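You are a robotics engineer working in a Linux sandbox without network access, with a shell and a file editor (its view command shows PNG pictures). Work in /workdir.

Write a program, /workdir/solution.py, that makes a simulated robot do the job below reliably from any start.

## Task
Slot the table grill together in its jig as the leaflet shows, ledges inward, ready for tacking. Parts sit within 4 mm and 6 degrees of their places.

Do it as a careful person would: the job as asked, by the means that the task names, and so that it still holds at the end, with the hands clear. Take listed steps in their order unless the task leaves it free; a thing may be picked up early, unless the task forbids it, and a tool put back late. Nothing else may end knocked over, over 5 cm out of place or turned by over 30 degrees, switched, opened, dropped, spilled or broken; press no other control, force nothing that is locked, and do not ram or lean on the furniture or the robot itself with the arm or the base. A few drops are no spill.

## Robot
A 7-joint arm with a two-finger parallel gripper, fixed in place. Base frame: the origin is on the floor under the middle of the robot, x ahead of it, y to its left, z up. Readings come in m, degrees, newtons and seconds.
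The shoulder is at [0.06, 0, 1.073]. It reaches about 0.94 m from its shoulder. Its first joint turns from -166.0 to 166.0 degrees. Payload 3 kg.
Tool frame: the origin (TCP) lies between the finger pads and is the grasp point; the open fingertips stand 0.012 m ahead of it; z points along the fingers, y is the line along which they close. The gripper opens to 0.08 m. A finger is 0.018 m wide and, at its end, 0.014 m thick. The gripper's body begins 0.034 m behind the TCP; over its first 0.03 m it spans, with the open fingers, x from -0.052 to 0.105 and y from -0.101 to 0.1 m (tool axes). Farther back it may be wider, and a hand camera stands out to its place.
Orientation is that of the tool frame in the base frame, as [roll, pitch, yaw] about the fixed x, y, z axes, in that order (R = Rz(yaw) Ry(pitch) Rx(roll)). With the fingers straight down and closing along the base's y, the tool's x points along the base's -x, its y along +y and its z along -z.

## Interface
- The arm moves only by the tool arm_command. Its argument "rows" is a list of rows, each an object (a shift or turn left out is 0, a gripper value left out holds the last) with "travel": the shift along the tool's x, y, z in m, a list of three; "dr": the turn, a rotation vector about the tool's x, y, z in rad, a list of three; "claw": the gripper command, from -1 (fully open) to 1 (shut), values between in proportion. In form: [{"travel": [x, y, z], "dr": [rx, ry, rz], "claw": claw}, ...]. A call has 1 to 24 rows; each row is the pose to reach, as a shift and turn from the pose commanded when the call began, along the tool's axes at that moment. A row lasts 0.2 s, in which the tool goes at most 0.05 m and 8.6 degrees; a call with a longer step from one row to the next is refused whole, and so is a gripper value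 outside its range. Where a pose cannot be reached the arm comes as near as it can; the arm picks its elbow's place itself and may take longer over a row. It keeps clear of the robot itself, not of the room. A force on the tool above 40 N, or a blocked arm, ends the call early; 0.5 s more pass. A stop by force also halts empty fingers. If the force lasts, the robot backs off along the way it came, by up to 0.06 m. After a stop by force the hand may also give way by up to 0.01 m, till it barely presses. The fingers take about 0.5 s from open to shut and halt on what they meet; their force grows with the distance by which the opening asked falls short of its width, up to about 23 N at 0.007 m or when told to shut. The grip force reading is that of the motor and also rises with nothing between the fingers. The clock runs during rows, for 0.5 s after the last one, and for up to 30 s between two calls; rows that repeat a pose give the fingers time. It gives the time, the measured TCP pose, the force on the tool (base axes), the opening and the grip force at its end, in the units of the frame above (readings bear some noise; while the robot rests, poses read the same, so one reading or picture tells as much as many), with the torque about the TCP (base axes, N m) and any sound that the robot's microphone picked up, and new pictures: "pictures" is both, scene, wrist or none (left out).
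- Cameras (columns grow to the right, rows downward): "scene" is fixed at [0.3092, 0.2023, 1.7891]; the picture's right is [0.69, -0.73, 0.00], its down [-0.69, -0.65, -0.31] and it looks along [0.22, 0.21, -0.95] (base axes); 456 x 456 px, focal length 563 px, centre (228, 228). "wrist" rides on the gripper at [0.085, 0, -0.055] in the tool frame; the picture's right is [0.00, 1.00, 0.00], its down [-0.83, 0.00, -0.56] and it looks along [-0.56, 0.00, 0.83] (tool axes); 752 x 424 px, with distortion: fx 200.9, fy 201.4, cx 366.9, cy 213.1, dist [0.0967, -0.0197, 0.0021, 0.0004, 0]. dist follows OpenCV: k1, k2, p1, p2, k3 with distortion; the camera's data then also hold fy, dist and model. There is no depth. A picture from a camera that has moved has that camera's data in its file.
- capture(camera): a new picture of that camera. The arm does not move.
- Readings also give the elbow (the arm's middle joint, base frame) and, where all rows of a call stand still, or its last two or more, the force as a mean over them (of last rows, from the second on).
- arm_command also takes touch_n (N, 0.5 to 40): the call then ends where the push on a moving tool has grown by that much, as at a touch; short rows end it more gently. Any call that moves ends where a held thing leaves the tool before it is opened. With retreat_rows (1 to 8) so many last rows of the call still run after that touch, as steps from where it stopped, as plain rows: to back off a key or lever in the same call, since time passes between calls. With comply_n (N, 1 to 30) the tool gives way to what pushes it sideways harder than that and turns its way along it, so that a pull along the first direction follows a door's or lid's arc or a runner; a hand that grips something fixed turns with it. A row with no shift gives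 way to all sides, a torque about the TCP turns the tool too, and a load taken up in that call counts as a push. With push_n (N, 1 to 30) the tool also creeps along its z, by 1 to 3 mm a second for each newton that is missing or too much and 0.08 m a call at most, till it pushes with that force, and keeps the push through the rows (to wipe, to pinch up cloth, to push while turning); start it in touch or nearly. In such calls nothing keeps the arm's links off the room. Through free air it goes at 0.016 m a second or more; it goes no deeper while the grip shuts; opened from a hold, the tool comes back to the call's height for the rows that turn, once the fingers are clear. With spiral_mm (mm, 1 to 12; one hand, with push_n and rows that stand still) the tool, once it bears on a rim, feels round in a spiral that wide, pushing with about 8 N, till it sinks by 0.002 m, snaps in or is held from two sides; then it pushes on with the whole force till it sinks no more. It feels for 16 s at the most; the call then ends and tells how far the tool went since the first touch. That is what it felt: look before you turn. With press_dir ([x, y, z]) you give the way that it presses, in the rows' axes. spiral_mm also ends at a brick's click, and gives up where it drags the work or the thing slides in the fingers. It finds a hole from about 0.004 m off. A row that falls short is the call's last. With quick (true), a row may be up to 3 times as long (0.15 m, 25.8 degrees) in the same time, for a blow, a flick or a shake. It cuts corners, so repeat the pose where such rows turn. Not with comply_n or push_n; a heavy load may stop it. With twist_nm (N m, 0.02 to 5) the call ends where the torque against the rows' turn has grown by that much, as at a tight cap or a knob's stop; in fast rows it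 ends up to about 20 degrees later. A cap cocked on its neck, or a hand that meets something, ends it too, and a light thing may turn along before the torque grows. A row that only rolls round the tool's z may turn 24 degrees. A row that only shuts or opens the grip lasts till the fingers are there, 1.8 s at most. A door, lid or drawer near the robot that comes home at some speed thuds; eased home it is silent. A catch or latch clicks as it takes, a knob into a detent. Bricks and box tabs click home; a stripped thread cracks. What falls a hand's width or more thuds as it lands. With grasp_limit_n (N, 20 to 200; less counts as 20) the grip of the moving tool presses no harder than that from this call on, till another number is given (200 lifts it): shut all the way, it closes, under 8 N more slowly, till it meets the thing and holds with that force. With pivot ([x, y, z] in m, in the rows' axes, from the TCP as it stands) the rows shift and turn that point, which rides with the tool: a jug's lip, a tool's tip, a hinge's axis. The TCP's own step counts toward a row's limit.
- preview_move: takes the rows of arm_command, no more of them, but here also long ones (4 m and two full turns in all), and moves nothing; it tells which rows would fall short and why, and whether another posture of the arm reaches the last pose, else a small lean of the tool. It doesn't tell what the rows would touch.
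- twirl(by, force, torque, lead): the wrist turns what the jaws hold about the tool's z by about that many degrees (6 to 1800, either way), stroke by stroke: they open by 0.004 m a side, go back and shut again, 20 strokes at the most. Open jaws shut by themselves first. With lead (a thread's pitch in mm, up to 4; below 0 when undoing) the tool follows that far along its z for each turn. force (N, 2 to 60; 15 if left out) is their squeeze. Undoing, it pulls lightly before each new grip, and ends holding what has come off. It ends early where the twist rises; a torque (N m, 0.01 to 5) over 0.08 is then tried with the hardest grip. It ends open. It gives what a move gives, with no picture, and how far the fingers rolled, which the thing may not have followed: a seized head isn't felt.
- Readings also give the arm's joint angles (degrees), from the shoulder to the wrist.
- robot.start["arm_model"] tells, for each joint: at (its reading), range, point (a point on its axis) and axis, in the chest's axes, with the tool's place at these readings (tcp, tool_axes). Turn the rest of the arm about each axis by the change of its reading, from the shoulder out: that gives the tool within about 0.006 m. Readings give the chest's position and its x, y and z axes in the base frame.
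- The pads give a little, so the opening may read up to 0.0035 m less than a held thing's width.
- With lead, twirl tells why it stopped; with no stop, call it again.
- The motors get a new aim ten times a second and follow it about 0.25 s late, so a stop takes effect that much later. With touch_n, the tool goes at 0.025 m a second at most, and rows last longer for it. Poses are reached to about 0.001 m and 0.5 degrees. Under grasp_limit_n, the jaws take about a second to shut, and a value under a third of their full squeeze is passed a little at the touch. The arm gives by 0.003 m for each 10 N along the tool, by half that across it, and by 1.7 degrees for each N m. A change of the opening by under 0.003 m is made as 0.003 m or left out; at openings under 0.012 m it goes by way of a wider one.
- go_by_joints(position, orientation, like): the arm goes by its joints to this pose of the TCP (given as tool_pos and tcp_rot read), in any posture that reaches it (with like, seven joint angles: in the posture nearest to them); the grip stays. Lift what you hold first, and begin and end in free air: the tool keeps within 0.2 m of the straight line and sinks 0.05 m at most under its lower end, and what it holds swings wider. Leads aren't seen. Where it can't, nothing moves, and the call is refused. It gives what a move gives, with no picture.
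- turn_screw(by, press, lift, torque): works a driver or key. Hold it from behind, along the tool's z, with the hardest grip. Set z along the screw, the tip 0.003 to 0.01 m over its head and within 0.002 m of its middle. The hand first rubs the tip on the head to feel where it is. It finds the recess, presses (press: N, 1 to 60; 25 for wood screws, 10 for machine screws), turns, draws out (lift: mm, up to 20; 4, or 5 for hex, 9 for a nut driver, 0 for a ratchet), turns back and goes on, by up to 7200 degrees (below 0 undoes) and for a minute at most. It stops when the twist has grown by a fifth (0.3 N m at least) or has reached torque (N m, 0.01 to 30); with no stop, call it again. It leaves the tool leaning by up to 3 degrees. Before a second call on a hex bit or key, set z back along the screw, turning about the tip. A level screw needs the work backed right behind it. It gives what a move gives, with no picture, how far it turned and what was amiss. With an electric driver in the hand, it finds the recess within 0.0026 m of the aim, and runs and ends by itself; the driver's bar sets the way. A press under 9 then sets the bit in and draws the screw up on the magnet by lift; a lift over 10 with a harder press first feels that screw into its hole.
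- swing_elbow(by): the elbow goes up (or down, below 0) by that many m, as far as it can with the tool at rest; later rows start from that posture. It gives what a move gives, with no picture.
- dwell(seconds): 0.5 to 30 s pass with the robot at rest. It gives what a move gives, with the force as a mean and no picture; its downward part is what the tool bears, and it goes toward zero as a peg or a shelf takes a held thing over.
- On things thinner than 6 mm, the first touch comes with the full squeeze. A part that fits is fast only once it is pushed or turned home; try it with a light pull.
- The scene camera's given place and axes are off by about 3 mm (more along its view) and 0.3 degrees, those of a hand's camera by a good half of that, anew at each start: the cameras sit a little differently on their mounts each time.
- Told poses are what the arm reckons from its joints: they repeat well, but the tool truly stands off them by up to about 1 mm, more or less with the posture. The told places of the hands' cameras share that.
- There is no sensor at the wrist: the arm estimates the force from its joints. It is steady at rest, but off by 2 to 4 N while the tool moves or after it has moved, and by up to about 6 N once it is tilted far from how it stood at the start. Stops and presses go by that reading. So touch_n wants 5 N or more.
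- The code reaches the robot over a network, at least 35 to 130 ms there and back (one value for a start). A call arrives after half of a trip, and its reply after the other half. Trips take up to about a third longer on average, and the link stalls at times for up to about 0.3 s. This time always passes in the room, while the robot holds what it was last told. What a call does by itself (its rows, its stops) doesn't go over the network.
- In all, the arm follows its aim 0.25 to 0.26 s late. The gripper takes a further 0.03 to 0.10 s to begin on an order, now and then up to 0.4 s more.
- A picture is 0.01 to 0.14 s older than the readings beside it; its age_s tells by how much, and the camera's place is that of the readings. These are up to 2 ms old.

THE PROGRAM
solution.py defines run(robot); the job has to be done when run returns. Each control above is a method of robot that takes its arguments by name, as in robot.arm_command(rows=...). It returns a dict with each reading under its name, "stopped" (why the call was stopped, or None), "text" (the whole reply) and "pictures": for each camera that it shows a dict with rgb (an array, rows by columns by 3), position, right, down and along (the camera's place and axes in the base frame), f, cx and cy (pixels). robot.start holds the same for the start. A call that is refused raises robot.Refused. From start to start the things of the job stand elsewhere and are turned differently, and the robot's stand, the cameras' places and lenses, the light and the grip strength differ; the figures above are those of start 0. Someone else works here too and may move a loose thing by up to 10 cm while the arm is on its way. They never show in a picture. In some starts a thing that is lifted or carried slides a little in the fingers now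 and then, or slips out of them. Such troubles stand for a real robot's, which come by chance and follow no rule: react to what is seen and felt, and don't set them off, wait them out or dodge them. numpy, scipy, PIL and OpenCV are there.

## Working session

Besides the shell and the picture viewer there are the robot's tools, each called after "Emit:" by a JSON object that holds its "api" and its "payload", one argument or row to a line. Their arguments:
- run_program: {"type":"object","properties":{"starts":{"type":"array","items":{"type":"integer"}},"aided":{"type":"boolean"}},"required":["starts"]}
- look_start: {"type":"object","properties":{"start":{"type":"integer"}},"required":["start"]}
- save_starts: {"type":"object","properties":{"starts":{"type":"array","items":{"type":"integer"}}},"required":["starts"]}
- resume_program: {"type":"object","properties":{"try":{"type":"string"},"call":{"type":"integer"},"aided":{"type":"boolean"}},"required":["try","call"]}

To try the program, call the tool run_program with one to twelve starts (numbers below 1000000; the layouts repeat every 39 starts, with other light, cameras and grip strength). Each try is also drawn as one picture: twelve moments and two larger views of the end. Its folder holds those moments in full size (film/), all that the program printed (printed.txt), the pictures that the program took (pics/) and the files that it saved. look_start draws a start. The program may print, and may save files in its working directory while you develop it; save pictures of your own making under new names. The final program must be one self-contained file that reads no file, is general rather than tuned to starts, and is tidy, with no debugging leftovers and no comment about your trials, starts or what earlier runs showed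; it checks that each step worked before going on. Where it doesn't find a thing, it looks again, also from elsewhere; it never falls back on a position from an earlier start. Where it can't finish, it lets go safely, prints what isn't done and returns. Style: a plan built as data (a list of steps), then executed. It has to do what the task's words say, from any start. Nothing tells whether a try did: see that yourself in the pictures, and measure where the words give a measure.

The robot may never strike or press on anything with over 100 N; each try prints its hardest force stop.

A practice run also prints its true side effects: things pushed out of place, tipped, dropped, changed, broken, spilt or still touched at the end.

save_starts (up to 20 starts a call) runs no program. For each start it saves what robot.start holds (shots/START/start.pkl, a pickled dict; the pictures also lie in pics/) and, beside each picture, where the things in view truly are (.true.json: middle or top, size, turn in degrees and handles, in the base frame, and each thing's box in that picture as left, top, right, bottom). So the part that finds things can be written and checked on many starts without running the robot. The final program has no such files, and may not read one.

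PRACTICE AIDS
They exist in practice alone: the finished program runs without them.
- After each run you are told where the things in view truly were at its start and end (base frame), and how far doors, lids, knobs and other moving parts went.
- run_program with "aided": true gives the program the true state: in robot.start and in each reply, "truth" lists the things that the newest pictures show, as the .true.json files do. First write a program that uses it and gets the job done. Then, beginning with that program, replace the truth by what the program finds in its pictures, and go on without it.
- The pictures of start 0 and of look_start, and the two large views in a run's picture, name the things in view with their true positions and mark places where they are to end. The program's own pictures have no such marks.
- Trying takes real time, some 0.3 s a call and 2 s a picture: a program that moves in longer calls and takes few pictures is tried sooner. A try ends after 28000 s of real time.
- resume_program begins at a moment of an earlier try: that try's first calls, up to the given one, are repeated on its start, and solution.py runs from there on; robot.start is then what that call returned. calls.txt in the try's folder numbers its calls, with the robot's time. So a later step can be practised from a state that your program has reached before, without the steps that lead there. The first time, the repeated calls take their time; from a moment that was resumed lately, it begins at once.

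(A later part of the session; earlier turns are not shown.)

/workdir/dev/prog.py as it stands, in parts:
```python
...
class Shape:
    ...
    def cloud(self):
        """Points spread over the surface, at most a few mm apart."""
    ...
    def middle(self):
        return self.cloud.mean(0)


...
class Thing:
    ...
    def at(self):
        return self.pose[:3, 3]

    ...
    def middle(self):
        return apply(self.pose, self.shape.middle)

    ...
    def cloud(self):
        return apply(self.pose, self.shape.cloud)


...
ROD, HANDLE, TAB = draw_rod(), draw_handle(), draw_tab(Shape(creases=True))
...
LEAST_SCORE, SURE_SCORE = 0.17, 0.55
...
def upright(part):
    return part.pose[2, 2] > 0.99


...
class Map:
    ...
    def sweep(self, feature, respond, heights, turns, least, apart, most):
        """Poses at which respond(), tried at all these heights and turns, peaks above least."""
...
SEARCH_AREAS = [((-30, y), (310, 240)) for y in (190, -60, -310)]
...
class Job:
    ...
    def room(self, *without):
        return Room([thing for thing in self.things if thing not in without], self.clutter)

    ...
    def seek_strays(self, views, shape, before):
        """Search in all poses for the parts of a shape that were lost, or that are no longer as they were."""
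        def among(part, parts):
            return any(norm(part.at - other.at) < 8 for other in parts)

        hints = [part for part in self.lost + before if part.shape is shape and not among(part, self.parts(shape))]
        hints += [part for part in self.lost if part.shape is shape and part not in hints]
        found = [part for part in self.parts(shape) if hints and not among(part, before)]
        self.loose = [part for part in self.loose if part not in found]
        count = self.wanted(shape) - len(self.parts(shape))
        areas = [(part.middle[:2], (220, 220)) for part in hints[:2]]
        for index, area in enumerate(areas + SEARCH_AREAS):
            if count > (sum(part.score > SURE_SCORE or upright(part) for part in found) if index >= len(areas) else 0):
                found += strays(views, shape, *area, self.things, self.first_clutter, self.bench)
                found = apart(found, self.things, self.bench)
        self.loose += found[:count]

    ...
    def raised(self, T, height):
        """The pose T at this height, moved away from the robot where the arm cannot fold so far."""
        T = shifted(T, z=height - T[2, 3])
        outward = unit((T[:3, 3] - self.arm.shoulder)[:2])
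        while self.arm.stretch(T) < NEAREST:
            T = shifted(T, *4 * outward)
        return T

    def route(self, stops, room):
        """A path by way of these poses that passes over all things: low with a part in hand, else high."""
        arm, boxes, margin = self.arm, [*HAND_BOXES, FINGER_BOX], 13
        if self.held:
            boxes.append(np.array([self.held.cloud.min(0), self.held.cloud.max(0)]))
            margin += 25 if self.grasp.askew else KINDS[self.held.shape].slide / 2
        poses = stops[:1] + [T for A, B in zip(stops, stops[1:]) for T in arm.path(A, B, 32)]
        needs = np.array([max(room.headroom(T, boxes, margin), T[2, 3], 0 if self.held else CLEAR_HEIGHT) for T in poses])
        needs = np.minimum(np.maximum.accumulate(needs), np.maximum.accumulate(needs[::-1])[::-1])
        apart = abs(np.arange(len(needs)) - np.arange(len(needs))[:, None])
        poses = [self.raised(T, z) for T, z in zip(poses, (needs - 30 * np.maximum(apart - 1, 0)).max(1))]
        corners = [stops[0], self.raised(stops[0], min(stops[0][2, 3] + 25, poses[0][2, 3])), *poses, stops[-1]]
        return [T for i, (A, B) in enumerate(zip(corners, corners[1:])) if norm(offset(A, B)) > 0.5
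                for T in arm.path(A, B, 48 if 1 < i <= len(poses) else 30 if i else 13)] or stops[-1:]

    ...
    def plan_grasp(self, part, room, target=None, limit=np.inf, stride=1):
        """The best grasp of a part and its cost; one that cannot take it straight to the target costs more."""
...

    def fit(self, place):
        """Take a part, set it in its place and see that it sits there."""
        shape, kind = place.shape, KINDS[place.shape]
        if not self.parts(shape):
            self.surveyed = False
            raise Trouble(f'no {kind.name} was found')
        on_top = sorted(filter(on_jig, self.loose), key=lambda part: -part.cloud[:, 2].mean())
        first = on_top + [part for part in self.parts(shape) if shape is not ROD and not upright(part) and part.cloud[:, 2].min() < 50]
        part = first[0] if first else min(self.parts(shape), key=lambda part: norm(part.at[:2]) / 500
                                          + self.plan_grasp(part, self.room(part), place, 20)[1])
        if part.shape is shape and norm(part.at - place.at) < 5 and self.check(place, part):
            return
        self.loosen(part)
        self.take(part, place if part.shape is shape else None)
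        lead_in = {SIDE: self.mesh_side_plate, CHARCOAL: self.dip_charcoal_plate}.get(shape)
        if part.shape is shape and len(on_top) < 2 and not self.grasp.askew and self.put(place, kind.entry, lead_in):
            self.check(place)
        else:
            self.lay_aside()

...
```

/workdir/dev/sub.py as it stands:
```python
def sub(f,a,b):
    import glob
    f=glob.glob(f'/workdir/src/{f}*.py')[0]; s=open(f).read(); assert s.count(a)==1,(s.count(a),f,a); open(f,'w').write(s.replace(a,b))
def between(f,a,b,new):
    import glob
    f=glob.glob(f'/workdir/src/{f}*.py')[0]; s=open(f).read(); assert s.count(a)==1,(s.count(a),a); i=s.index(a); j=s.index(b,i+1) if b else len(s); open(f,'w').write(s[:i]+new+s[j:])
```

```bash
cd /workdir; cat src/30_find.py
```

```text
# ---------------------------------------------------------------- finding things

BENCH_HEIGHT = 740


def guess_jig(view):
    """The jig's rough pose in the base frame from its four yellow blocks, or None."""
    red, green, blue = cv2.GaussianBlur(view.rgb.astype(np.float32), None, 0.8).transpose(2, 0, 1) + 4
    yellow = (green > 1.9 * blue) & (green > 0.6 * red) & (green < 1.1 * red) & (green > 25)
    rows, columns = np.nonzero(yellow)
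    if len(rows) < 50:
        return None
    points = view.ground(rows, columns, BENCH_HEIGHT + 18)[:, :2]
    cells = np.round(points[norm(points, axis=1) < 1000] / 3).astype(int) + 340
    plan = np.zeros((680, 680), np.uint8)
    plan[cells[:, 1], cells[:, 0]] = 1
    plan = cv2.morphologyEx(plan, cv2.MORPH_CLOSE, np.ones((5, 5)))
    stats, middles = cv2.connectedComponentsWithStats(plan)[2:]
    blocks = (middles[(stats[:, 4] > 35) & (stats[:, 4] < 300)] - 340) * 3
    corners = np.array(list(itertools.product((70, -70), (80, -80))), float)
    best, least = None, 30
    for a, b in itertools.permutations(blocks, 2):
        T = pose(np.r_[(a + b) / 2, BENCH_HEIGHT], heading(a - b) - heading(corners[0]))
        misses = norm(apply(T, np.c_[corners, np.zeros(4)])[:, None, :2] - blocks, axis=2).min(1)
        if misses.sum() < least and T[:2, 0] @ T[:2, 3] > 0:
            best, least = T, misses.sum()
    return best


CELL = 1.5
GLINT_HEIGHT = 2.0
RACK_FLOOR = 6
LEAST_SCORE, SURE_SCORE = 0.17, 0.55
CARD_SLOPE, CARD_WIDTH = 2.8, 250
LOW_LEVELS = [(2, 0), (8, 22)]
ALL_LEVELS = LOW_LEVELS + [(36, 46), (50, 62), (85, 270)]
ON_BENCH = (8, 8, 0.3, 0.3, 0.3, 5)
STANDING = (8, 5, 1, 3, 1, 3)


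def mean(layer, length, width=CELL, x=0, y=0):
    """Means over a box of this length and width that lies (x, y) off each cell."""
    odd = [2 * int(size / CELL / 2) + 1 for size in (width, length)]
    return np.roll(cv2.blur(layer, odd), (-round(x / CELL), -round(y / CELL)), (0, 1))


def bar(layer, length, width, full):
    """How well a light bar of this size along x stands out from both its sides, all along it."""
    smooth = mean(layer, 12)
    sides = [np.min([mean(smooth, CELL, y=side * (width / 2 + k)) for k in (1, 2.5, 4)], 0) for side in (1, -1)]
    ridge = np.clip((mean(smooth, CELL, width / 2) - 1.3 * np.maximum(np.maximum(*sides), 0)) / full, -0.3, 1)
    thirds = [mean(ridge, length / 3, x=k * length / 3) for k in (-1, 0, 1)]
    return (np.mean(thirds, 0) + np.min(thirds, 0)) / 2


def steel(layer):
    return layer[..., 2] - layer[..., 0]


def redness(layer):
    return 1 - (layer[..., 1] + 0.05) / (layer[..., 0] + 0.05)


def depth_in(outline, points):
    """How far points lie inside a convex outline."""
    inward = unit(np.roll(outline, -1, 0) - outline)[:, ::-1] * (1, -1)
    inward *= np.sign(np.sum(inward * (outline.mean(0) - outline), 1))[:, None]
    return (points @ inward.T - np.sum(inward * outline, 1)).min(-1)


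def footprint(points):
    return cv2.convexHull(np.float32(points[:, :2]))[:, 0]


def solidity(views, thing):
    """The share of a thing's surface at which no view shows bare wood."""
    points = thing.cloud[::11]
    through = np.zeros(len(points), bool)
    for view in views:
        pixels, inside = view.project(points)
        columns, rows = np.round(pixels[inside]).astype(int).T
        through[inside] |= cv2.erode(view.bare, np.ones((5, 5)))[rows, columns] > 0
    return 1 - through.mean()


def trace_rod(views, T, others, slack=20):
    """Fit a rod by its light body, for its glints would mislead a fit by single edges."""
    along, across = span(99, 1.5), span(13, 0.5)
    body = abs(along) < 70
    masks = [view.covered([thing for thing in others if thing.shape in (ROD, HANDLE)]) for view in views]
    for reach in (5, 4, 3, 2):
        normal, pull = np.diag([1, 0.05, 0.05, 100, 0.05, 0.05]), np.zeros(6)
        profile, cover = np.zeros(len(along)), np.full(len(along), 1e-3)
        for view, mask in zip(views, masks):
            axis = apply(T, np.outer(along, (1, 0, 0)))
            side = unit(np.cross(T[:3, 0], T[:3, 3] - view.eye))
            pixels, inside = view.project(axis[:, None] + across[:, None] * side)
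            pixels = pixels.astype(np.float32)
            inside = (inside & (cv2.remap(mask, pixels, None, cv2.INTER_NEAREST) == 0))[:, 10:-10].all(1)
            for plate in (thing for thing in others if thing.shape in (*PLATES, CHARCOAL)):
                inside &= ~hidden(axis + 6 * unit(view.eye - axis), view.eye, plate.mesh)
            strip = np.sqrt(np.clip(steel(view.tint(pixels)), 0.03, 0.8))
            rise = np.roll(strip, -3, 1) - np.roll(strip, 3, 1)
            left, right = np.roll(rise, 10, 1), -np.roll(rise, -10, 1)
            sharpness = inside * (150 / norm(axis - view.eye, axis=1)) ** 2
            ridge = np.minimum(strip[:, 26] - strip[:, 10:17].min(1), strip[:, 26] - strip[:, 36:43].min(1))
            profile, cover = profile + sharpness * np.clip(ridge / 0.2, 0, 1), cover + sharpness
            for piece in np.array_split(np.flatnonzero(body), 7):
                if inside[piece].all():
                    match = np.sqrt(np.maximum(left[piece].mean(0), 0) * np.maximum(right[piece].mean(0), 0))
                    match = (match * (abs(across) <= reach)) ** 4
                    weight = min(match.max() ** 0.25 / 0.2, 1) * sharpness[piece].mean()
                    row = screw(axis[piece].mean(0)[None], side[None], T)[0]
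                    normal += weight * np.outer(row, row)
                    pull += weight * row * (match @ across) / (match.sum() + 1e-12)
        step = np.linalg.solve(normal, pull)
        seen = profile / cover
        shifts = span(slack, 0.25)
        evidence = (seen - np.median(seen[body]) / 2) * (cover > 0.05)
        fits = np.clip((75 - abs(along - shifts[:, None])) / 3 + 0.5, 0, 1) @ evidence
        step[0] = shifts[np.argmax(fits - 0.01 * abs(shifts))]
        T = T @ nudge(step)
    T = level_rod(shifted(T, z=-GLINT_HEIGHT * (len(views) > 1)))
    return Thing(ROD, level_rod(centre_rod(views, T, others, 16)), seen[body].mean())


def fit_rod(views, T, others):
    """Trace a rod, and anew from there for as long as a doubtful fit gets better."""
    rod = trace_rod(views, T, others)
    while 0.3 < rod.score < 0.9 and (again := trace_rod(views, rod.pose, others)).score > rod.score + 0.03:
        rod = again
    return rod


def centre_rod(views, T, others, reach):
    """Put a rod right along its axis, by the first sharp break in its shading toward either end."""
    along, shifts, turn = np.arange(66 - reach, 80 + reach, 0.25), span(reach, 0.25), np.radians(span(45, 7.5))
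    total = -0.005 * abs(shifts)
    for view, end in itertools.product(views, (1, -1)):
        facing = unit(apply(inv(T), view.eye) * (0, 1, 1))
        ring = 5 * (np.outer(np.cos(turn), facing) + np.outer(np.sin(turn), np.cross((1, 0, 0), facing)))
        points = apply(T, np.outer(end * along, (1, 0, 0))[:, None] + ring)
        pixels, inside = view.project(points)
        seen = inside.all(1) & ~np.any([hidden(points[:, 6], view.eye, thing.mesh) for thing in (view.fingers, *others)], 0)
        scale = max(norm(np.diff(view.project(apply(T, np.outer((74 * end, 75 * end), (1, 0, 0))))[0], axis=0)), 0.01)
        half = int(np.clip(round(3.6 / scale), 2, 12))
        seen = ndimage.minimum_filter1d(seen, 2 * half + 5)
        strip = np.sqrt(cv2.remap(view.colour, pixels.astype(np.float32), None, cv2.INTER_LINEAR) + 5)
        strip = np.pad(ndimage.gaussian_filter1d(strip, half / 2, 0), ((half, half), (0, 0), (0, 0)), 'edge')
        step = norm(strip[2 * half:] - strip[:-2 * half], axis=2).mean(1) * seen
        step /= step + 1.3
        earlier = np.r_[np.full(2 * half, step[0]), np.maximum.accumulate(step)[:-2 * half]]
        evidence = np.where(seen, step - earlier - 0.15, np.minimum(0.2 - earlier, 0))
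        if abs(unit(apply(inv(T), view.eye) - (75 * end, 0, 0))[0]) > 0.85:
            evidence = ndimage.maximum_filter1d(evidence, 57)
        total += min(scale, 2) * np.interp(74.4 + end * shifts, along, evidence)
    return T @ pose((shifts[np.argmax(total)], 0, 0))


def level_rod(T):
    """The same rod with its y axis level, and no lower than the bench."""
    T = pose(T[:3, 3], heading(T[:3, 0]), -np.degrees(np.arcsin(T[2, 0])))
    return shifted(T, z=max(0, 5 * T[2, 2] + 75 * abs(T[2, 0]) - T[2, 3]))


def nearest_views(views, point, count):
    return sorted((view for view in views if view.project(point)[1]), key=lambda view: norm(view.eye - point))[:count]


def upright(part):
    return part.pose[2, 2] > 0.99


def apart(parts, things, bench):
    """Of these parts, the surest first, those that are well seen, rest on something and are in nothing else."""
    kept = []
    for part in sorted(parts, key=lambda part: -part.score):
        tree = cKDTree(np.vstack([thing.cloud for thing in (*things, *kept)]))
        gaps, gaps_lifted = (tree.query(part.cloud[::3] + (0, 0, lift))[0] for lift in (0, 2.5))
        twin = any(other.shape is part.shape and cKDTree(other.cloud).query(part.cloud[::9])[0].mean() < 5
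                   for other in (*things, *kept))
        sunk = part.cloud[:, 2].min() < -4 or min(np.mean(gaps < 1.5), np.mean(gaps_lifted < 1.5)) > 0.2
        rests = (part.cloud[:, 2].min() < 30 or gaps.min() < 5) and depth_in(bench, part.middle[:2]) > -5
        least = 0.5 if part.shape is ROD else LEAST_SCORE if upright(part) else 0.42
        if part.score > least and rests and not twin and not sunk:
            kept.append(part)
    return kept


def slits(rack):
    """The poses of plates that stand in the rack."""
    return [rack.pose @ pose((0, y, RACK_FLOOR)) for y in SLITS]


class Map:
    """The bench as seen from above, put together from views for any height."""

    def __init__(self, views, middle, half, known=(), see_through=FIXTURES):
        self.views, self.known, self.layers = views, known, {}
        self.cells = np.dstack(np.meshgrid(*(m + span(h, CELL) for m, h in zip(middle, half)), indexing='ij'))
        self.masks = [view.covered([thing for thing in known if thing.shape not in see_through]) for view in views]

    def samples(self, height):
        """For each view the pixels of the cells at this height, and how much the view counts there."""
        points = np.dstack([self.cells, np.full(self.cells.shape[:2], height)])
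        for view, mask in zip(self.views, self.masks):
            pixels, inside = view.project(points)
            pixels = pixels.astype(np.float32)
            inside &= cv2.remap(mask, pixels, None, cv2.INTER_NEAREST) == 0
            sharpness = (200 * (view.eye[2] - height) / np.sum((points - view.eye) ** 2, 2)) ** 4
            yield view, pixels, (inside * sharpness).astype(np.float32)

    def layer(self, height):
        if height not in self.layers:
            total, weights = np.float32(1e-6), np.float32(1e-6)
            for view, pixels, weight in self.samples(height):
                total = total + view.tint(pixels) * weight[..., None]
                weights = weights + weight
            self.layers[height] = total / weights[..., None]
        return self.layers[height]

    def sightings(self, height):
        """The cells at this height through which some view sees bare wood, and those where one sees else."""
        bare = other = False
        for view, pixels, weight in self.samples(height):
            wood = cv2.remap(view.bare, pixels, None, cv2.INTER_NEAREST) > 0
            bare, other = bare | wood & (weight > 0.002), other | ~wood & (weight > 0.0002)
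        return bare, other

    def bench(self):
        """The corners of the bench top, to which the jig is bolted square."""
        red, green, blue = self.layer(0).transpose(2, 0, 1)
        wood = (green > 0.55) & (green > 0.9 * red) & (blue < 1.2 * red)
        (near, far), (right, left) = (np.flatnonzero(count > count.max() / 4)[[0, -1]]
                                      for count in (wood.sum(1), wood.sum(0)))
        return self.cells[[near, near, far, far], [right, left, left, right]]

    def clutter(self, bench, levels):
        """Points on whatever else stands on the bench; levels pairs heights to look at with heights to assume."""
        filled, heights = depth_in(bench, self.cells) > 6, np.zeros(self.cells.shape[:2])
        for outline in (footprint(thing.cloud) for thing in self.known if thing.shape is PLATE_RACK):
            filled &= np.array([depth_in(outline, row) < -20 for row in self.cells])
        for level, top in levels:
            bare, other = self.sightings(level)
            filled &= ~bare & (other | (level > 20))
            cores = cv2.morphologyEx(filled.astype(np.uint8), cv2.MORPH_OPEN, np.ones((5, 5)))
            filled &= cv2.dilate(cores, np.ones((5, 5) if level < 20 else (1, 1))) > 0
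            heights[filled] = top
        for outline in cv2.findContours(np.uint8(heights > 40), cv2.RETR_EXTERNAL, cv2.CHAIN_APPROX_SIMPLE)[0]:
            if CELL * np.ptp(outline[:, 0, 0]) > CARD_WIDTH:
                card = cv2.fillConvexPoly(np.zeros(heights.shape, np.uint8), cv2.convexHull(outline), 1) > 0
                heights[card] = CARD_SLOPE * CELL * np.cumsum(card, 0)[card] + 3
        points = [lifted(self.cells[::2, ::2][heights[::2, ::2] > 0], 'xy', 12)]
        for level in (4, 12, *range(21, 270, 8)):
            solid = (heights >= level).astype(np.uint8)
            rim = self.cells[solid > cv2.erode(solid, np.ones((3, 3)))]
            points.append(lifted(rim[::1 if level < 25 else 3], 'xy', level))
        return np.vstack(points)

    def sweep(self, feature, respond, heights, turns, least, apart, most):
        """Poses at which respond(), tried at all these heights and turns, peaks above least."""
        shape = self.cells.shape[:2]
        size = int(np.hypot(*shape))
        best, found = np.zeros(shape, np.float32), np.zeros((*shape, 2))
        for height in heights:
            layer = feature(self.layer(height))
            for turn in turns:
                warp = cv2.getRotationMatrix2D((shape[1] / 2, shape[0] / 2), -turn, 1)
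                warp[:, 2] += (size - shape[1]) / 2, (size - shape[0]) / 2
                response = cv2.warpAffine(respond(cv2.warpAffine(layer, warp, (size, size))), warp, shape[::-1],
                                          flags=cv2.INTER_LINEAR | cv2.WARP_INVERSE_MAP)
                found[response > best] = height, turn
                best = np.maximum(best, response)
        poses = []
        while best.max() > least and len(poses) < most:
            cell = np.unravel_index(np.argmax(best), shape)
            poses.append(pose(np.r_[self.cells[cell], found[cell][0]], found[cell][1]))
            best[(abs((self.cells - self.cells[cell]) @ poses[-1][:2, :2]) < apart).all(2)] = 0
        return poses

    def nearest(self, T, count=5):
        return nearest_views(self.views, T[:3, 3], count)

    def settle(self, guesses, steps, spread):
        """The best fit around these guesses, marked down where bare wood shows through steel."""
        views = self.nearest(guesses[0].pose)
        guesses = [better for guess in guesses for better in search(views, guess, steps, self.known)]
        thing = best_fit(views, guesses, spread, self.known, reaches=(3, 2, 1.5))
        if thing.shape is not ROD_RACK:
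            thing.score *= np.clip((solidity(views, thing) - 0.55) / 0.25, 0, 1)
        return thing

    def rods(self):
        rods = []
        for T in self.sweep(steel, lambda layer: bar(layer, 150, 10, 0.3), (5, 11, 17, 22), range(0, 180, 3),
                            0.22, (100, 9), 10):
            rod = fit_rod(self.nearest(T, 7), T, [*self.known, *rods])
            if rod.score > 0.5:
                rods.append(rod)
        return rods

    def handles(self):
        def feature(layer):
            return np.dstack([np.clip((redness(layer) - 0.1) / 0.12, 0, 1), np.clip(steel(layer) / 0.2, 0, 1)])

        def respond(layer):
            red, grey = layer[..., 0].copy(), layer[..., 1].copy()
            ends = mean(red, 14, 10, 44, 46) + mean(red, 14, 10, 44, -46)
            return (mean(red, 16, 66, 44) - ends - mean(red, 6, 66, 25)) * (0.6 + 0.4 * mean(grey, 34, 26, 11))

        steps = lattice(span(6, 1.5), span(6, 1.5), rz=span(9, 3))
        poses = self.sweep(feature, respond, [14], range(0, 360, 6), 0.45, (110, 45), 4)
        return [self.settle([Thing(HANDLE, shifted(T, z=-14))], steps, ON_BENCH) for T in poses]

    def charcoal_plates(self):
        def respond(layer):
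            rim = [mean(layer, 140, 6, y=side * 51) - mean(layer, 140, 6, y=side * 62) for side in (1, -1)]
            rim += [mean(layer, 6, 100, side * 71) - mean(layer, 6, 100, side * 82) for side in (1, -1)]
            return np.mean(rim, 0) * mean(layer, 130, 24)

        steps = lattice(span(4.5, 1.5), span(4.5, 1.5), rz=span(4, 1))
        poses = self.sweep(lambda layer: np.clip(steel(layer) / 0.2, 0, 1), respond, [3], range(0, 180, 4),
                           0.35, (90, 90), 2)
        return [self.settle([Thing(CHARCOAL, shifted(T, z=-3))], steps, ON_BENCH) for T in poses]

    def plate_racks(self):
        """The plate rack, found by the light top edge of a plate that stands in it."""
        plates = []
        for shape in (END, SIDE):
            length, height = np.ptp(shape.cloud, axis=0)[[0, 2]]
            for T in self.sweep(steel, lambda layer: bar(layer, length, 3, 0.15), [RACK_FLOOR + height],
                                range(0, 180, 3), 0.15, (150, 15), 10):
                if solidity(self.nearest(T), Thing(shape, shifted(T, z=-height))) > 0.6:
                    plates.append(self.standing(shape, shifted(T, z=-height)))
        racks = []
        for plate in sorted(plates, key=lambda plate: -plate.score)[:1]:
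            for slit in SLITS:
                guess = Thing(PLATE_RACK, pose(apply(plate.pose, (0, -slit, 0)) * (1, 1, 0), heading(plate.pose[:, 0])))
                guess.score = np.mean([max(self.standing(shape, T).score for shape in (END, SIDE)) for T in slits(guess)])
                racks.append(guess)
        return racks

    def standing(self, shape, T):
        steps = lattice(span(36, 1.5), span(3, 1.5), rz=span(1, 1))
        return self.settle([Thing(shape, T @ pose(yaw=turn)) for turn in (0, 180)[:1 + (shape is END)]], steps, STANDING)

    @cached_property
    def racked_plates(self):
        """For each slit of the rack the plate that fits there best."""
        return [max((self.standing(shape, T) for shape in (END, SIDE)), key=lambda plate: plate.score)
                for rack in self.known if rack.shape is PLATE_RACK for T in slits(rack)]

    def rod_racks(self):
        def respond(layer):
            return np.minimum(*(mean(layer, 9, 175, x) - (mean(layer, 6, 175, x - 12) + mean(layer, 6, 175, x + 12)) / 2
                                for x in (55, -55)))

        steps = lattice(span(4.5, 1.5), span(15, 1.5), rz=span(2, 1))
        poses = self.sweep(lambda layer: np.clip(redness(layer) / 0.1, 0, 1), respond, [17], range(0, 180, 3),
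                           0.2, (150, 150), 2)
        return [self.settle([Thing(ROD_RACK, shifted(T, z=-17))], steps, ON_BENCH) for T in poses]

    def find(self, shape):
        """The things of this shape that lie or stand as they are meant to, the surest first."""
        finders = {ROD: self.rods, HANDLE: self.handles, CHARCOAL: self.charcoal_plates, ROD_RACK: self.rod_racks,
                   PLATE_RACK: self.plate_racks}
        things = finders[shape]() if shape in finders else self.racked_plates
        return sorted((thing for thing in things if thing.shape is shape and thing.score > LEAST_SCORE),
                      key=lambda thing: -thing.score)
```

```bash
cd /workdir; cat src/35_volume.py; cat dev/build.sh; awk 'length>125{print FILENAME": "FNR": "length}' src/*.py
```

```text
VOXEL = 5


def hemisphere(count):
    """Directions spread evenly over the upper half of a sphere."""
    height, turn = (np.arange(count) + 0.5) / count, np.arange(count) * np.pi * (3 - np.sqrt(5))
    return np.c_[np.sqrt(1 - height ** 2) * np.cos(turn), np.sqrt(1 - height ** 2) * np.sin(turn), height]


def attitudes(count, spins):
    """Rotations that point the z axis in so many ways and turn about it by these angles."""
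    ups = np.vstack([hemisphere(count // 2), -hemisphere(count // 2)])
    angles = [(heading(up), np.degrees(np.arccos(up[2])), spin) for up in ups for spin in spins]
    return Rotation.from_euler('ZYZ', angles, degrees=True).as_matrix()


def thinned(points, spacing):
    """Indices of points that keep this far apart."""
    tree, free, kept = cKDTree(points), np.ones(len(points), bool), []
    for index in range(len(points)):
        if free[index]:
            kept.append(index)
            free[tree.query_ball_point(points[index], spacing)] = False
    return kept


WAYS = hemisphere(48)
BARE, RED = len(WAYS), len(WAYS) + 1
PAIRS = np.triu_indices(3)


@cache
def probes(shape):
    """Points of a shape, the way its edge runs at each, the layer to ask where there is none, and weights."""
    lines = [*shape.edge_table[:, :2], *(cylinder[:2] for cylinder in shape.cylinders)]
    lines = sorted((line for line in lines if norm(line[1] - line[0]) > 7), key=lambda line: -norm(line[1] - line[0]))
    marks = np.array([np.r_[a + share * (b - a), unit(b - a)] for a, b in lines
                      for share in np.linspace(0, 1, 2 * int(norm(b - a) / 10) + 3)[1::2]])
    marks = marks[thinned(np.c_[marks[:, :3], 9 * abs(marks[:, 3:])], 7)]
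    groups = [(marks[:, :3], -1, 1)]
    if shape not in (PLATE_RACK, ROD_RACK):
        groups.append((shape.cloud[::-1][thinned(shape.cloud[::-1], 12 if shape in (ROD, HANDLE) else 22)], BARE, -0.2))
    if shape is HANDLE:
        groups.append((lattice([44], span(30, 10), [11])[:, :3], RED, 0.2))
    points = np.vstack([group[0] for group in groups])
    ways = np.vstack([marks[:, 3:], np.zeros((len(points) - len(marks), 3))])
    layers, weights = np.array([(layer, weight / len(group)) for group, layer, weight in groups for _ in group]).T
    return points, ways, layers.astype(int), weights.astype(np.float32)


def best_distinct(things, spacing, most):
    """The best of these things, leaving out each that nearly coincides with a better one."""
    things = sorted(things, key=lambda thing: -thing.score)[:1000]
    if not things:
        return []
    shape = things[0].shape
    marks = [np.r_[apply(thing.pose, shape.middle), (thing.pose[:3, :3] * shape.cloud.std(0) @ thing.pose[:3, :3].T).flat,
                   5 * thing.pose[:3, 2] * (shape is not ROD), 5 * thing.pose[:3, 1] * (shape in (END, HANDLE))]
             for thing in things]
    return [things[index] for index in thinned(np.array(marks), spacing)[:most]]


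class Volume:
    """For each cell of a box: how clearly the views show an edge that runs each way, bare wood, or red."""

    def __init__(self, views, low, high, known, clutter, bench):
        self.views, self.known, self.low = views, known, np.array(low, float)
        cells = np.stack(np.meshgrid(*map(np.arange, low, high, [VOXEL] * 3), indexing='ij'), -1).transpose(2, 0, 1, 3)
        total, weights = np.zeros((8, *cells.shape[:3]), np.float32), np.zeros(cells.shape[:3], np.float32)
        for view in views:
            signs = self.signs(view, clutter, bench)
            for z, level in enumerate(cells):
                pixels, inside = view.project(level)
                *seen, free = (cv2.remap(sign, pixels.astype(np.float32), None, cv2.INTER_LINEAR) for sign in signs)
                weight = inside * free * np.minimum(200 / norm(level - view.eye, axis=2), 1.2) ** 3
                total[:, z] += seen * weight
                weights[z] += weight
        total /= weights + 0.2
        forms = (WAYS[:, PAIRS[0]] * WAYS[:, PAIRS[1]] * np.where(PAIRS[0] == PAIRS[1], 1, 2)).astype(np.float32)
        self.cells = np.zeros((RED + 1, *weights.shape), np.int16)
        for k in range(RED + 1):
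            layer = np.maximum(np.tensordot(forms[k], total[:6], 1), 0) ** 1.5 if k < BARE else total[6 + k - BARE]
            self.cells[k] = 200 * ndimage.gaussian_filter(layer, 0.6)

    def signs(self, view, clutter, bench):
        """Pictures of the edges that nothing known accounts for, of bare wood, of red, and of the clear view."""
        smooth = cv2.GaussianBlur(16 * np.sqrt(view.colour + 8), None, 0.8)
        dx, dy = cv2.Sobel(smooth, -1, 1, 0) / 4, cv2.Sobel(smooth, -1, 0, 1) / 4
        xx, xy, yy = (cv2.GaussianBlur((a * b).sum(2), None, 0.7) for a, b in ((dx, dx), (dx, dy), (dy, dy)))
        change, turn = np.hypot(xx - yy, 2 * xy) ** 0.5, np.arctan2(2 * xy, xx - yy) / 2
        columns, rows = np.indices(turn.shape, np.float32)[::-1]
        beside = [cv2.remap(change, columns + k * np.cos(turn), rows + k * np.sin(turn), cv2.INTER_LINEAR)
                  for k in (1, -1)]
        explained = view.covered([thing for thing in self.known if thing.shape in (ROD, HANDLE)])
        explained |= (depth_in(bench, view.ground(*np.indices(turn.shape).reshape(2, -1), 0)[:, :2]) < 8).reshape(turn.shape)
        for points in (clutter, *(view.outline(thing, self.known, 2)[0] for thing in self.known)):
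            pixels, inside = view.project(points)
            for pixel in np.round(pixels[inside]).astype(int).tolist():
                cv2.circle(explained, pixel, 4 if points is clutter else 2, 1, -1)
        strength = np.clip((change - 4) / 8, 0, 1) * (change >= np.maximum(*beside)) * (1 - explained)
        normal = unit(np.cross(view.rays, np.dstack([-np.sin(turn), np.cos(turn), 0 * turn])))
        run, normal = (v @ np.float32(view.camera[:3, :3].T) for v in (unit(np.cross(normal, view.rays)), normal))
        density = np.maximum(cv2.GaussianBlur(strength, None, 2.2), 0.14)
        forms = [cv2.GaussianBlur(strength * (run[..., a] * run[..., b] - 2 * normal[..., a] * normal[..., b]), None, 2.2)
                 / density for a, b in zip(*PAIRS)]
        red = np.clip((redness(cv2.blur(view.colour / view.wood, (3, 3))) - 0.1) / 0.12, 0, 1) * (1 - explained)
        return np.float32([*forms, cv2.erode(view.bare, np.ones((7, 7))), red, 1 - view.covered(())])

    def scan(self, shape, turns, heights):
        """For each rotation the places that the cells speak for most, with the lowest point between these heights."""
        points, ways, layers, weights = probes(shape)
        first, last = (np.array(heights) - self.low[2]).astype(int) // VOXEL
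        found = []
        for turn in turns:
            spots = points @ turn.T
            corner = spots.min(0) - (0, 0, first * VOXEL)
            steps = np.round((spots - corner) / VOXEL).astype(int)
            a, b, c = np.minimum(np.roll(self.cells.shape[1:], -1) - steps.max(0), (999, 999, last - first + 1))
            if min(a, b, c) < 1:
                continue
            which = np.where(layers < 0, abs(ways @ turn.T @ WAYS.T).argmax(1), layers)
            scores = sum(weight * sum(self.cells[k, z:z + c, x:x + a, y:y + b] for k, (x, y, z)
                                      in zip(which[weights == weight], steps[weights == weight]))
                         for weight in np.unique(weights))
            for _ in range(1 if len(turns) > 200 else 4):
                z, x, y = np.unravel_index(scores.argmax(), scores.shape)
                found.append(Thing(shape, placed(self.low - corner + VOXEL * np.array([x, y, z]), turn), scores.max()))
                scores[:, max(x - 3, 0):x + 4, max(y - 3, 0):y + 4] = -999
        return found

    def polish(self, thing, spread):
        """Shift and turn a thing by ever smaller random steps to where the cells speak for it most."""
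        points, ways, layers, weights = probes(thing.shape)
        T, random = thing.pose @ pose(thing.shape.middle), np.random.default_rng(0)
        for scale in (1, 0.7, 0.5, 0.3):
            steps = scale * np.minimum(spread, 4) * random.normal(size=(150, 6)) * (np.arange(150) > 0)[:, None]
            turns = Rotation.from_rotvec(np.radians(steps[:, 3:])).as_matrix().transpose(0, 2, 1)
            x, y, z = ((apply(T, (points - thing.shape.middle) @ turns + steps[:, None, :3]) - self.low) / VOXEL).T
            which = np.where(layers < 0, abs(ways @ T[:3, :3].T @ WAYS.T).argmax(1), layers)[:, None] + 0 * x
            scores = weights @ ndimage.map_coordinates(self.cells, (which, z, x, y), float, order=1)
            T = T @ nudge(steps[scores.argmax()])
        return Thing(thing.shape, T @ pose(-thing.shape.middle), scores.max())

    def guesses(self, shape, turns, heights, spread, flips, most):
        """The few distinct poses of a shape that the cells speak for most."""
        found = best_distinct(self.scan(shape, turns, heights), 15, 30)
        middle = pose(shape.middle)
        found = [self.polish(Thing(shape, thing.pose @ middle @ flip @ inv(middle)), spread)
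                 for thing in found for flip in flips]
        return best_distinct(found, 7, most)


ANYHOW = (6, 6, 6, 8, 8, 8)


def settle_anyhow(views, guess, known):
    """Fit a part to the views in all six freedoms."""
    views = nearest_views(views, guess.middle, 6)
    if guess.shape is ROD:
        return fit_rod(views, guess.pose, known)
    near = [-2.5, 0, 2.5]
    guesses = search(views, guess, lattice(*[near] * 6), known, 1, guess.shape.middle)
    thing = best_fit(views, [guess, *guesses], ANYHOW, known, reaches=(5, 4, 3, 2, 1.5))
    thing.score *= np.clip((solidity(views, thing) - 0.55) / 0.25, 0, 1)
    tilt = np.cross(thing.pose[:3, 1], (0, 0, np.sign(thing.pose[2, 1])))
    if guess.shape in PLATES and norm(tilt) < 0.04:
        thing.pose = pose(thing.middle) @ nudge(np.r_[0, 0, 0, np.degrees(tilt)]) @ pose(-thing.middle) @ thing.pose
    thing.pose = shifted(thing.pose, z=np.clip(-thing.cloud[:, 2].min(), 0, 3))
    return thing


def slit_shows(views, handle, others):
    """How clearly the views show the dark slit of a handle's hook where this pose has it; below 0 if they do not."""
    mouth = [((0, y, 0), (0, 0, -1)) for y in span(12, 3)]
    sides = [((0, 15 * side, z), (0, side, 0)) for side in (1, -1) for z in (5, 8, 11)]
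    points, normals = np.array(mouth + sides, float).transpose(1, 0, 2)
    across, total = span(6, 0.75), 0
    for view in views:
        spots = apply(handle.pose, points + normals)
        facing = np.sum(unit(view.eye - spots) * (normals @ handle.pose[:3, :3].T), 1)
        pixels, inside = view.project(apply(handle.pose, points[:, None] + np.outer(across, (1, 0, 0))))
        seen = inside.all(1) & (facing > 0.3)
        for blocker in (handle, view.fingers, *others):
            seen &= ~hidden(spots, view.eye, blocker.mesh)
        light = cv2.remap(view.colour.mean(2), pixels.astype(np.float32), None, cv2.INTER_LINEAR) + 10
        rims = np.minimum(light[:, across < -2].max(1), light[:, across > 2].max(1))
        total += np.sum(seen * facing * (np.minimum(1 - light[:, abs(across) < 2].min(1) / rims, 0.45) - 0.2))
    return total


def right_way_up(views, part, others):
    """A handle looks nearly the same when turned over but for its slit, and a level charcoal plate but for its tab."""
    if part.shape is HANDLE:
        turned = Thing(HANDLE, part.pose @ pose((0, 0, 24), roll=180))
        if slit_shows(views, turned, others) > slit_shows(views, part, others):
            return settle_anyhow(views, turned, others)
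    if part.shape is CHARCOAL and part.pose[2, 2] < -0.9:
        turned = Thing(CHARCOAL, part.pose @ pose((0, 0, 3), roll=180))
        if refine(views, Thing(TAB, turned.pose), [0.3] * 6, reaches=(1.5,)).score > 0.1:
            return settle_anyhow(views, turned, others)
    return part


def strays(views, shape, middle, half, known, clutter, bench):
    """Parts of this shape that lie anyhow in an area of the bench."""
    volume = Volume(views, (*np.subtract(middle, half), -2), (*np.add(middle, half), 170), known, clutter, bench)
    if shape is ROD:
        turns, flips = [pose(yaw=heading(way), pitch=-np.degrees(np.arcsin(way[2])))[:3, :3] for way in hemisphere(500)], []
    else:
        turns = attitudes(110, range(0, 360, 20)) if shape is HANDLE else attitudes(260, range(0, 360, 12))[:3900]
        flips = [pose(roll=180), pose(pitch=180), pose(yaw=180)][:3 if shape is END else 1]
    guesses = volume.guesses(shape, turns, (-2, 118), ANYHOW, [np.eye(4), *flips], 10)
    return [settle_anyhow(views, guess, known) for guess in guesses]


#!/bin/bash
# build.sh [tail.py]: solution.py from src parts (+ optional development tail)
cd /workdir; cat src/*.py > dev/prog.py
cat dev/prog.py $1 > solution.py
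python -m py_compile solution.py && wc -l solution.py
src/60_job.py: 616: 135
```

```bash
cd /workdir/dev; cat > a_.py <<'E'
from sub import *
sub('60',"""        for index, area in enumerate(areas + SEARCH_AREAS):
            if count > (sum(part.score > SURE_SCORE or upright(part) for part in found) if index >= len(areas) else 0):
""","""        for area in areas + SEARCH_AREAS:
            sure = sum(part.score > SURE_SCORE or upright(part) for part in found) if area in SEARCH_AREAS else 0
            if sure < count:
""")
sub('60',"""        areas = [(part.middle[:2], (220, 220)) for part in hints[:2]]""","""        areas = [(tuple(part.middle[:2]), (220, 220)) for part in hints[:2]]""")
sub('60',"""        first = on_top + [part for part in self.parts(shape) if shape is not ROD and not upright(part) and part.cloud[:, 2].min() < 50]
        part = first[0] if first else min(self.parts(shape), key=lambda part: norm(part.at[:2]) / 500
                                          + self.plan_grasp(part, self.room(part), place, 20)[1])
""","""        part = on_top[0] if on_top else self.choose(place)
""")
sub('60',"""    def fit(self, place):
""","""    def choose(self, place):
        \"\"\"The part to take for a place: one that lies toppled on the bench, else the handiest.\"\"\"
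        parts = self.parts(place.shape)
        for part in parts:
            if part.shape is not ROD and not upright(part) and part.cloud[:, 2].min() < 50:
                return part
        return min(parts, key=lambda part: norm(part.at[:2]) / 500 + self.plan_grasp(part, self.room(part), place, 20)[1])

    def fit(self, place):
""")
sub('60',"""        apart = abs(np.arange(len(needs)) - np.arange(len(needs))[:, None])
        poses = [self.raised(T, z) for T, z in zip(poses, (needs - 30 * np.maximum(apart - 1, 0)).max(1))]
""","""        between = abs(np.arange(len(needs)) - np.arange(len(needs))[:, None]) - 1
        poses = [self.raised(T, z) for T, z in zip(poses, (needs - 30 * np.maximum(between, 0)).max(1))]
""")
sub('30',"def sweep(self, feature, respond, heights, turns, least, apart, most):","def sweep(self, feature, respond, heights, turns, least, spacing, most):")
sub('30',"@ poses[-1][:2, :2]) < apart).all(2)] = 0","@ poses[-1][:2, :2]) < spacing).all(2)] = 0")
sub('35',"VOXEL = 5\n","# ---------------------------------------------------------------- finding parts that lie anyhow\n\nVOXEL = 5\n")
E
python a_.py; cd ..; dev/build.sh dev/t_log.py; python -m pyflakes dev/prog.py 2>&1 | head; cat dev/t_log.py | head -100
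```

```text
2420 solution.py
python3.13: No module named pyflakes


# ======== development tail
import pickle,time,functools,traceback
np.set_printoptions(suppress=True,precision=1,linewidth=190)
LOG=[]; VIEWS=[]; STACK=[]; STATE={}
def pack(v):
    return dict(png=cv2.imencode('.png',v.rgb)[1],camera=v.camera,tool=v.tool,gap=v.gap,pic=dict(f=v.focal[0],fy=v.focal[1],cx=v.centre[0],cy=v.centre[1],dist=v.distortion))
SHAPES=dict(JIG=JIG,END=END,SIDE=SIDE,CHARCOAL=CHARCOAL,ROD=ROD,HANDLE=HANDLE,ROD_RACK=ROD_RACK,PLATE_RACK=PLATE_RACK)
def sname(sh): return next(k for k,v in SHAPES.items() if v is sh)
def fp(T): return '('+' '.join(f'{v:.1f}' for v in T[:3,3])+' | '+' '.join(f'{v:.1f}' for v in Rotation.from_matrix(T[:3,:3]).as_euler('ZYX',degrees=True))+')'
def ft(T): return 'tool'+fp(T@DOWN)
def fmt(a):
    if isinstance(a,Thing): return f'{sname(a.shape)}{fp(a.pose)}s{a.score:.2f}'
    if isinstance(a,Grasp): return f'G{fp(a.pose@DOWN)} o{a.opening:.0f} w{a.width} a{a.askew} c{a.cost:.1f}'
    if isinstance(a,np.ndarray) and a.shape==(4,4): return fp(a)
    if isinstance(a,(list,tuple)): return '['+', '.join(fmt(x) for x in a)+']'
    if isinstance(a,View): return f'v{getattr(a,"n","?")}'
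    if isinstance(a,(float,np.floating)): return f'{a:.2f}'
    if isinstance(a,Room): return 'room'
    return str(a)
def log(*a):
    job=STATE.get('job'); LOG.append(f"{job.arm.reading['t'] if job else 0:6.1f} c{STATE.get('calls',0):<4d}"+' '*len(STACK)+' '.join(str(x) for x in a))
def things_of(job):
    f=lambda L:[(sname(t.shape),t.pose.copy(),t.score) for t in L]
    return dict(fixtures=f(job.fixtures),loose=f(job.loose),fitted=[(job.places.index(p),t.pose.copy()) for p,t in job.fitted.items()],held=f([job.held]) if job.held else None)
def wrap(cls,name,enter=True,after=None):
    if not hasattr(cls,name): return
    old=getattr(cls,name)
    @functools.wraps(old)
    def new(self,*a,**k):
        if enter: log(name,*map(fmt,a),*(f'{x}={fmt(y)}' for x,y in k.items()))
        STACK.append(name); t0=time.process_time()
        try: r=old(self,*a,**k)
        except Exception as e:
            STACK.pop(); log(name,'!!',type(e).__name__,e); raise
        STACK.pop(); dt=time.process_time()-t0
        if r is not None or after or dt>3: log(name,*([] if enter else map(fmt,a)),'->',fmt(r),after(self,*a) if after else '',f'cpu {dt:.0f}' if dt>3 else '')
        return r
    setattr(cls,name,new)
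_init=Job.__init__
def init(self,*a,**k): _init(self,*a,**k); STATE['job']=self
Job.__init__=init
_look=Arm.look
def look(self,*a,**k):
    v=_look(self,*a,**k); v.n=len(VIEWS); job=STATE['job']
    VIEWS.append(dict(pack(v),stack=list(STACK),t=self.reading['t'],truth=self.reading.get('truth'),frame=self.frame.copy(),mount=self.mount.copy(),clutter=job.clutter,first_clutter=job.first_clutter,lost=[(sname(t.shape),t.pose) for t in job.lost],**things_of(job)))
    log('look',v.n,ft(v.tool),f'gap {v.gap:.1f}'); return v
Arm.look=look
_cmd=Arm.command
def cmd(self,rows,**o):
    _cmd(self,rows,**o); STATE['calls']=STATE.get('calls',0)+1; r=self.reading
    if r['stopped'] or 'sound' in r['text'] or 'heard' in r['text']: log('   STOP',(r['stopped'] or '').replace('the force on the tool changed by as much as was asked','touch').split(';')[0],ft(self.tool),'F',r['wrist_force'],f'gap {self.gap:.1f}',[l for l in r['text'].split('\n') if 'sound' in l or 'heard' in l])
    elif STATE.get('verbose',1) and not o.get('pictures'): log('   .',len(rows),ft(self.tool),'F',r['wrist_force'],f"gap {self.gap:.1f} {r['grasp_force']}N J",[int(j) for j in r['joint angles']])
Arm.command=cmd
for n in 'measure_jig survey clear_jig fit loosen take pick put hover lay_aside recover lower mesh_side_plate release check locate feel_to line_up check_grill withdraw push dip_charcoal_plate plan_push set_down unwind'.split(): wrap(Job,n)
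wrap(Job,'take_stock',False,lambda j,v:'\n'+'\n'.join('              '+fmt(t) for t in j.things))
def true_held(j):
    C={'grill rod':(ROD,(0,0,0)),'grill handle':(HANDLE,(24.5,0,12)),'charcoal plate':(CHARCOAL,(0,0,14)),'end plate':(END,(0,6,52.5)),'side plate':(SIDE,(0,0,32.5))}
    for t in j.arm.reading.get('truth') or []:
        if t['name'] in C and C[t['name']][0] is j.held.shape:
            e=apply(inv(j.arm.told),np.array(t['centre'])*1000)-apply(j.held.pose,C[t['name']][1])
            if norm(e)<30: return f"true-seen {e} tilt {t['tilt']}"
    return ''
wrap(Job,'read_grip',False,lambda j,*a:fmt(j.held)+' '+true_held(j))
wrap(Job,'inspect',False,lambda j,p,*a:"OK" if p in j.fitted else "NO")
wrap(Job,'plan_grasp',False) if 0 else None
_strays=strays
def strays(views,shape,*a):
    r=_strays(views,shape,*a); log('strays',sname(shape),a[0],fmt(sorted(r,key=lambda t:-t.score)[:3])); return r
_re=Arm.raise_elbow
def re_(self):
    r=self.reading; _re(self)
    if r is not self.reading: STATE['calls']+=1; log('elbow',r['joint angles'],'->',self.reading['joint angles'],self.reading['stopped'],ft(self.tool),'lag',round(self.lag,1))
Arm.raise_elbow=re_
for st in PLAN:
    if hasattr(Job,st.action.__name__): st.action=getattr(Job,st.action.__name__)
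_run=run
def run(robot):
    t0=time.process_time()
    try: _run(robot)
    except SystemExit: pass
    except Exception: print(traceback.format_exc()[-700:])
    job=STATE['job']; print('time',job.arm.reading['t'],'cpu',round(time.process_time()-t0),'views',len(VIEWS),'calls',STATE.get('calls'))
    open('log.txt','w').write('\n'.join(LOG))
    pickle.dump(dict(views=VIEWS,frame=job.arm.frame,mount=job.arm.mount,clutter=job.clutter,bench=job.bench),open('views.pkl','wb'))
_note=Job.note
def note(self,trouble):
    if not isinstance(trouble,Trouble): print('EXC',''.join(traceback.format_exception(trouble))[-600:])
    _note(self,trouble)
Job.note=note
```

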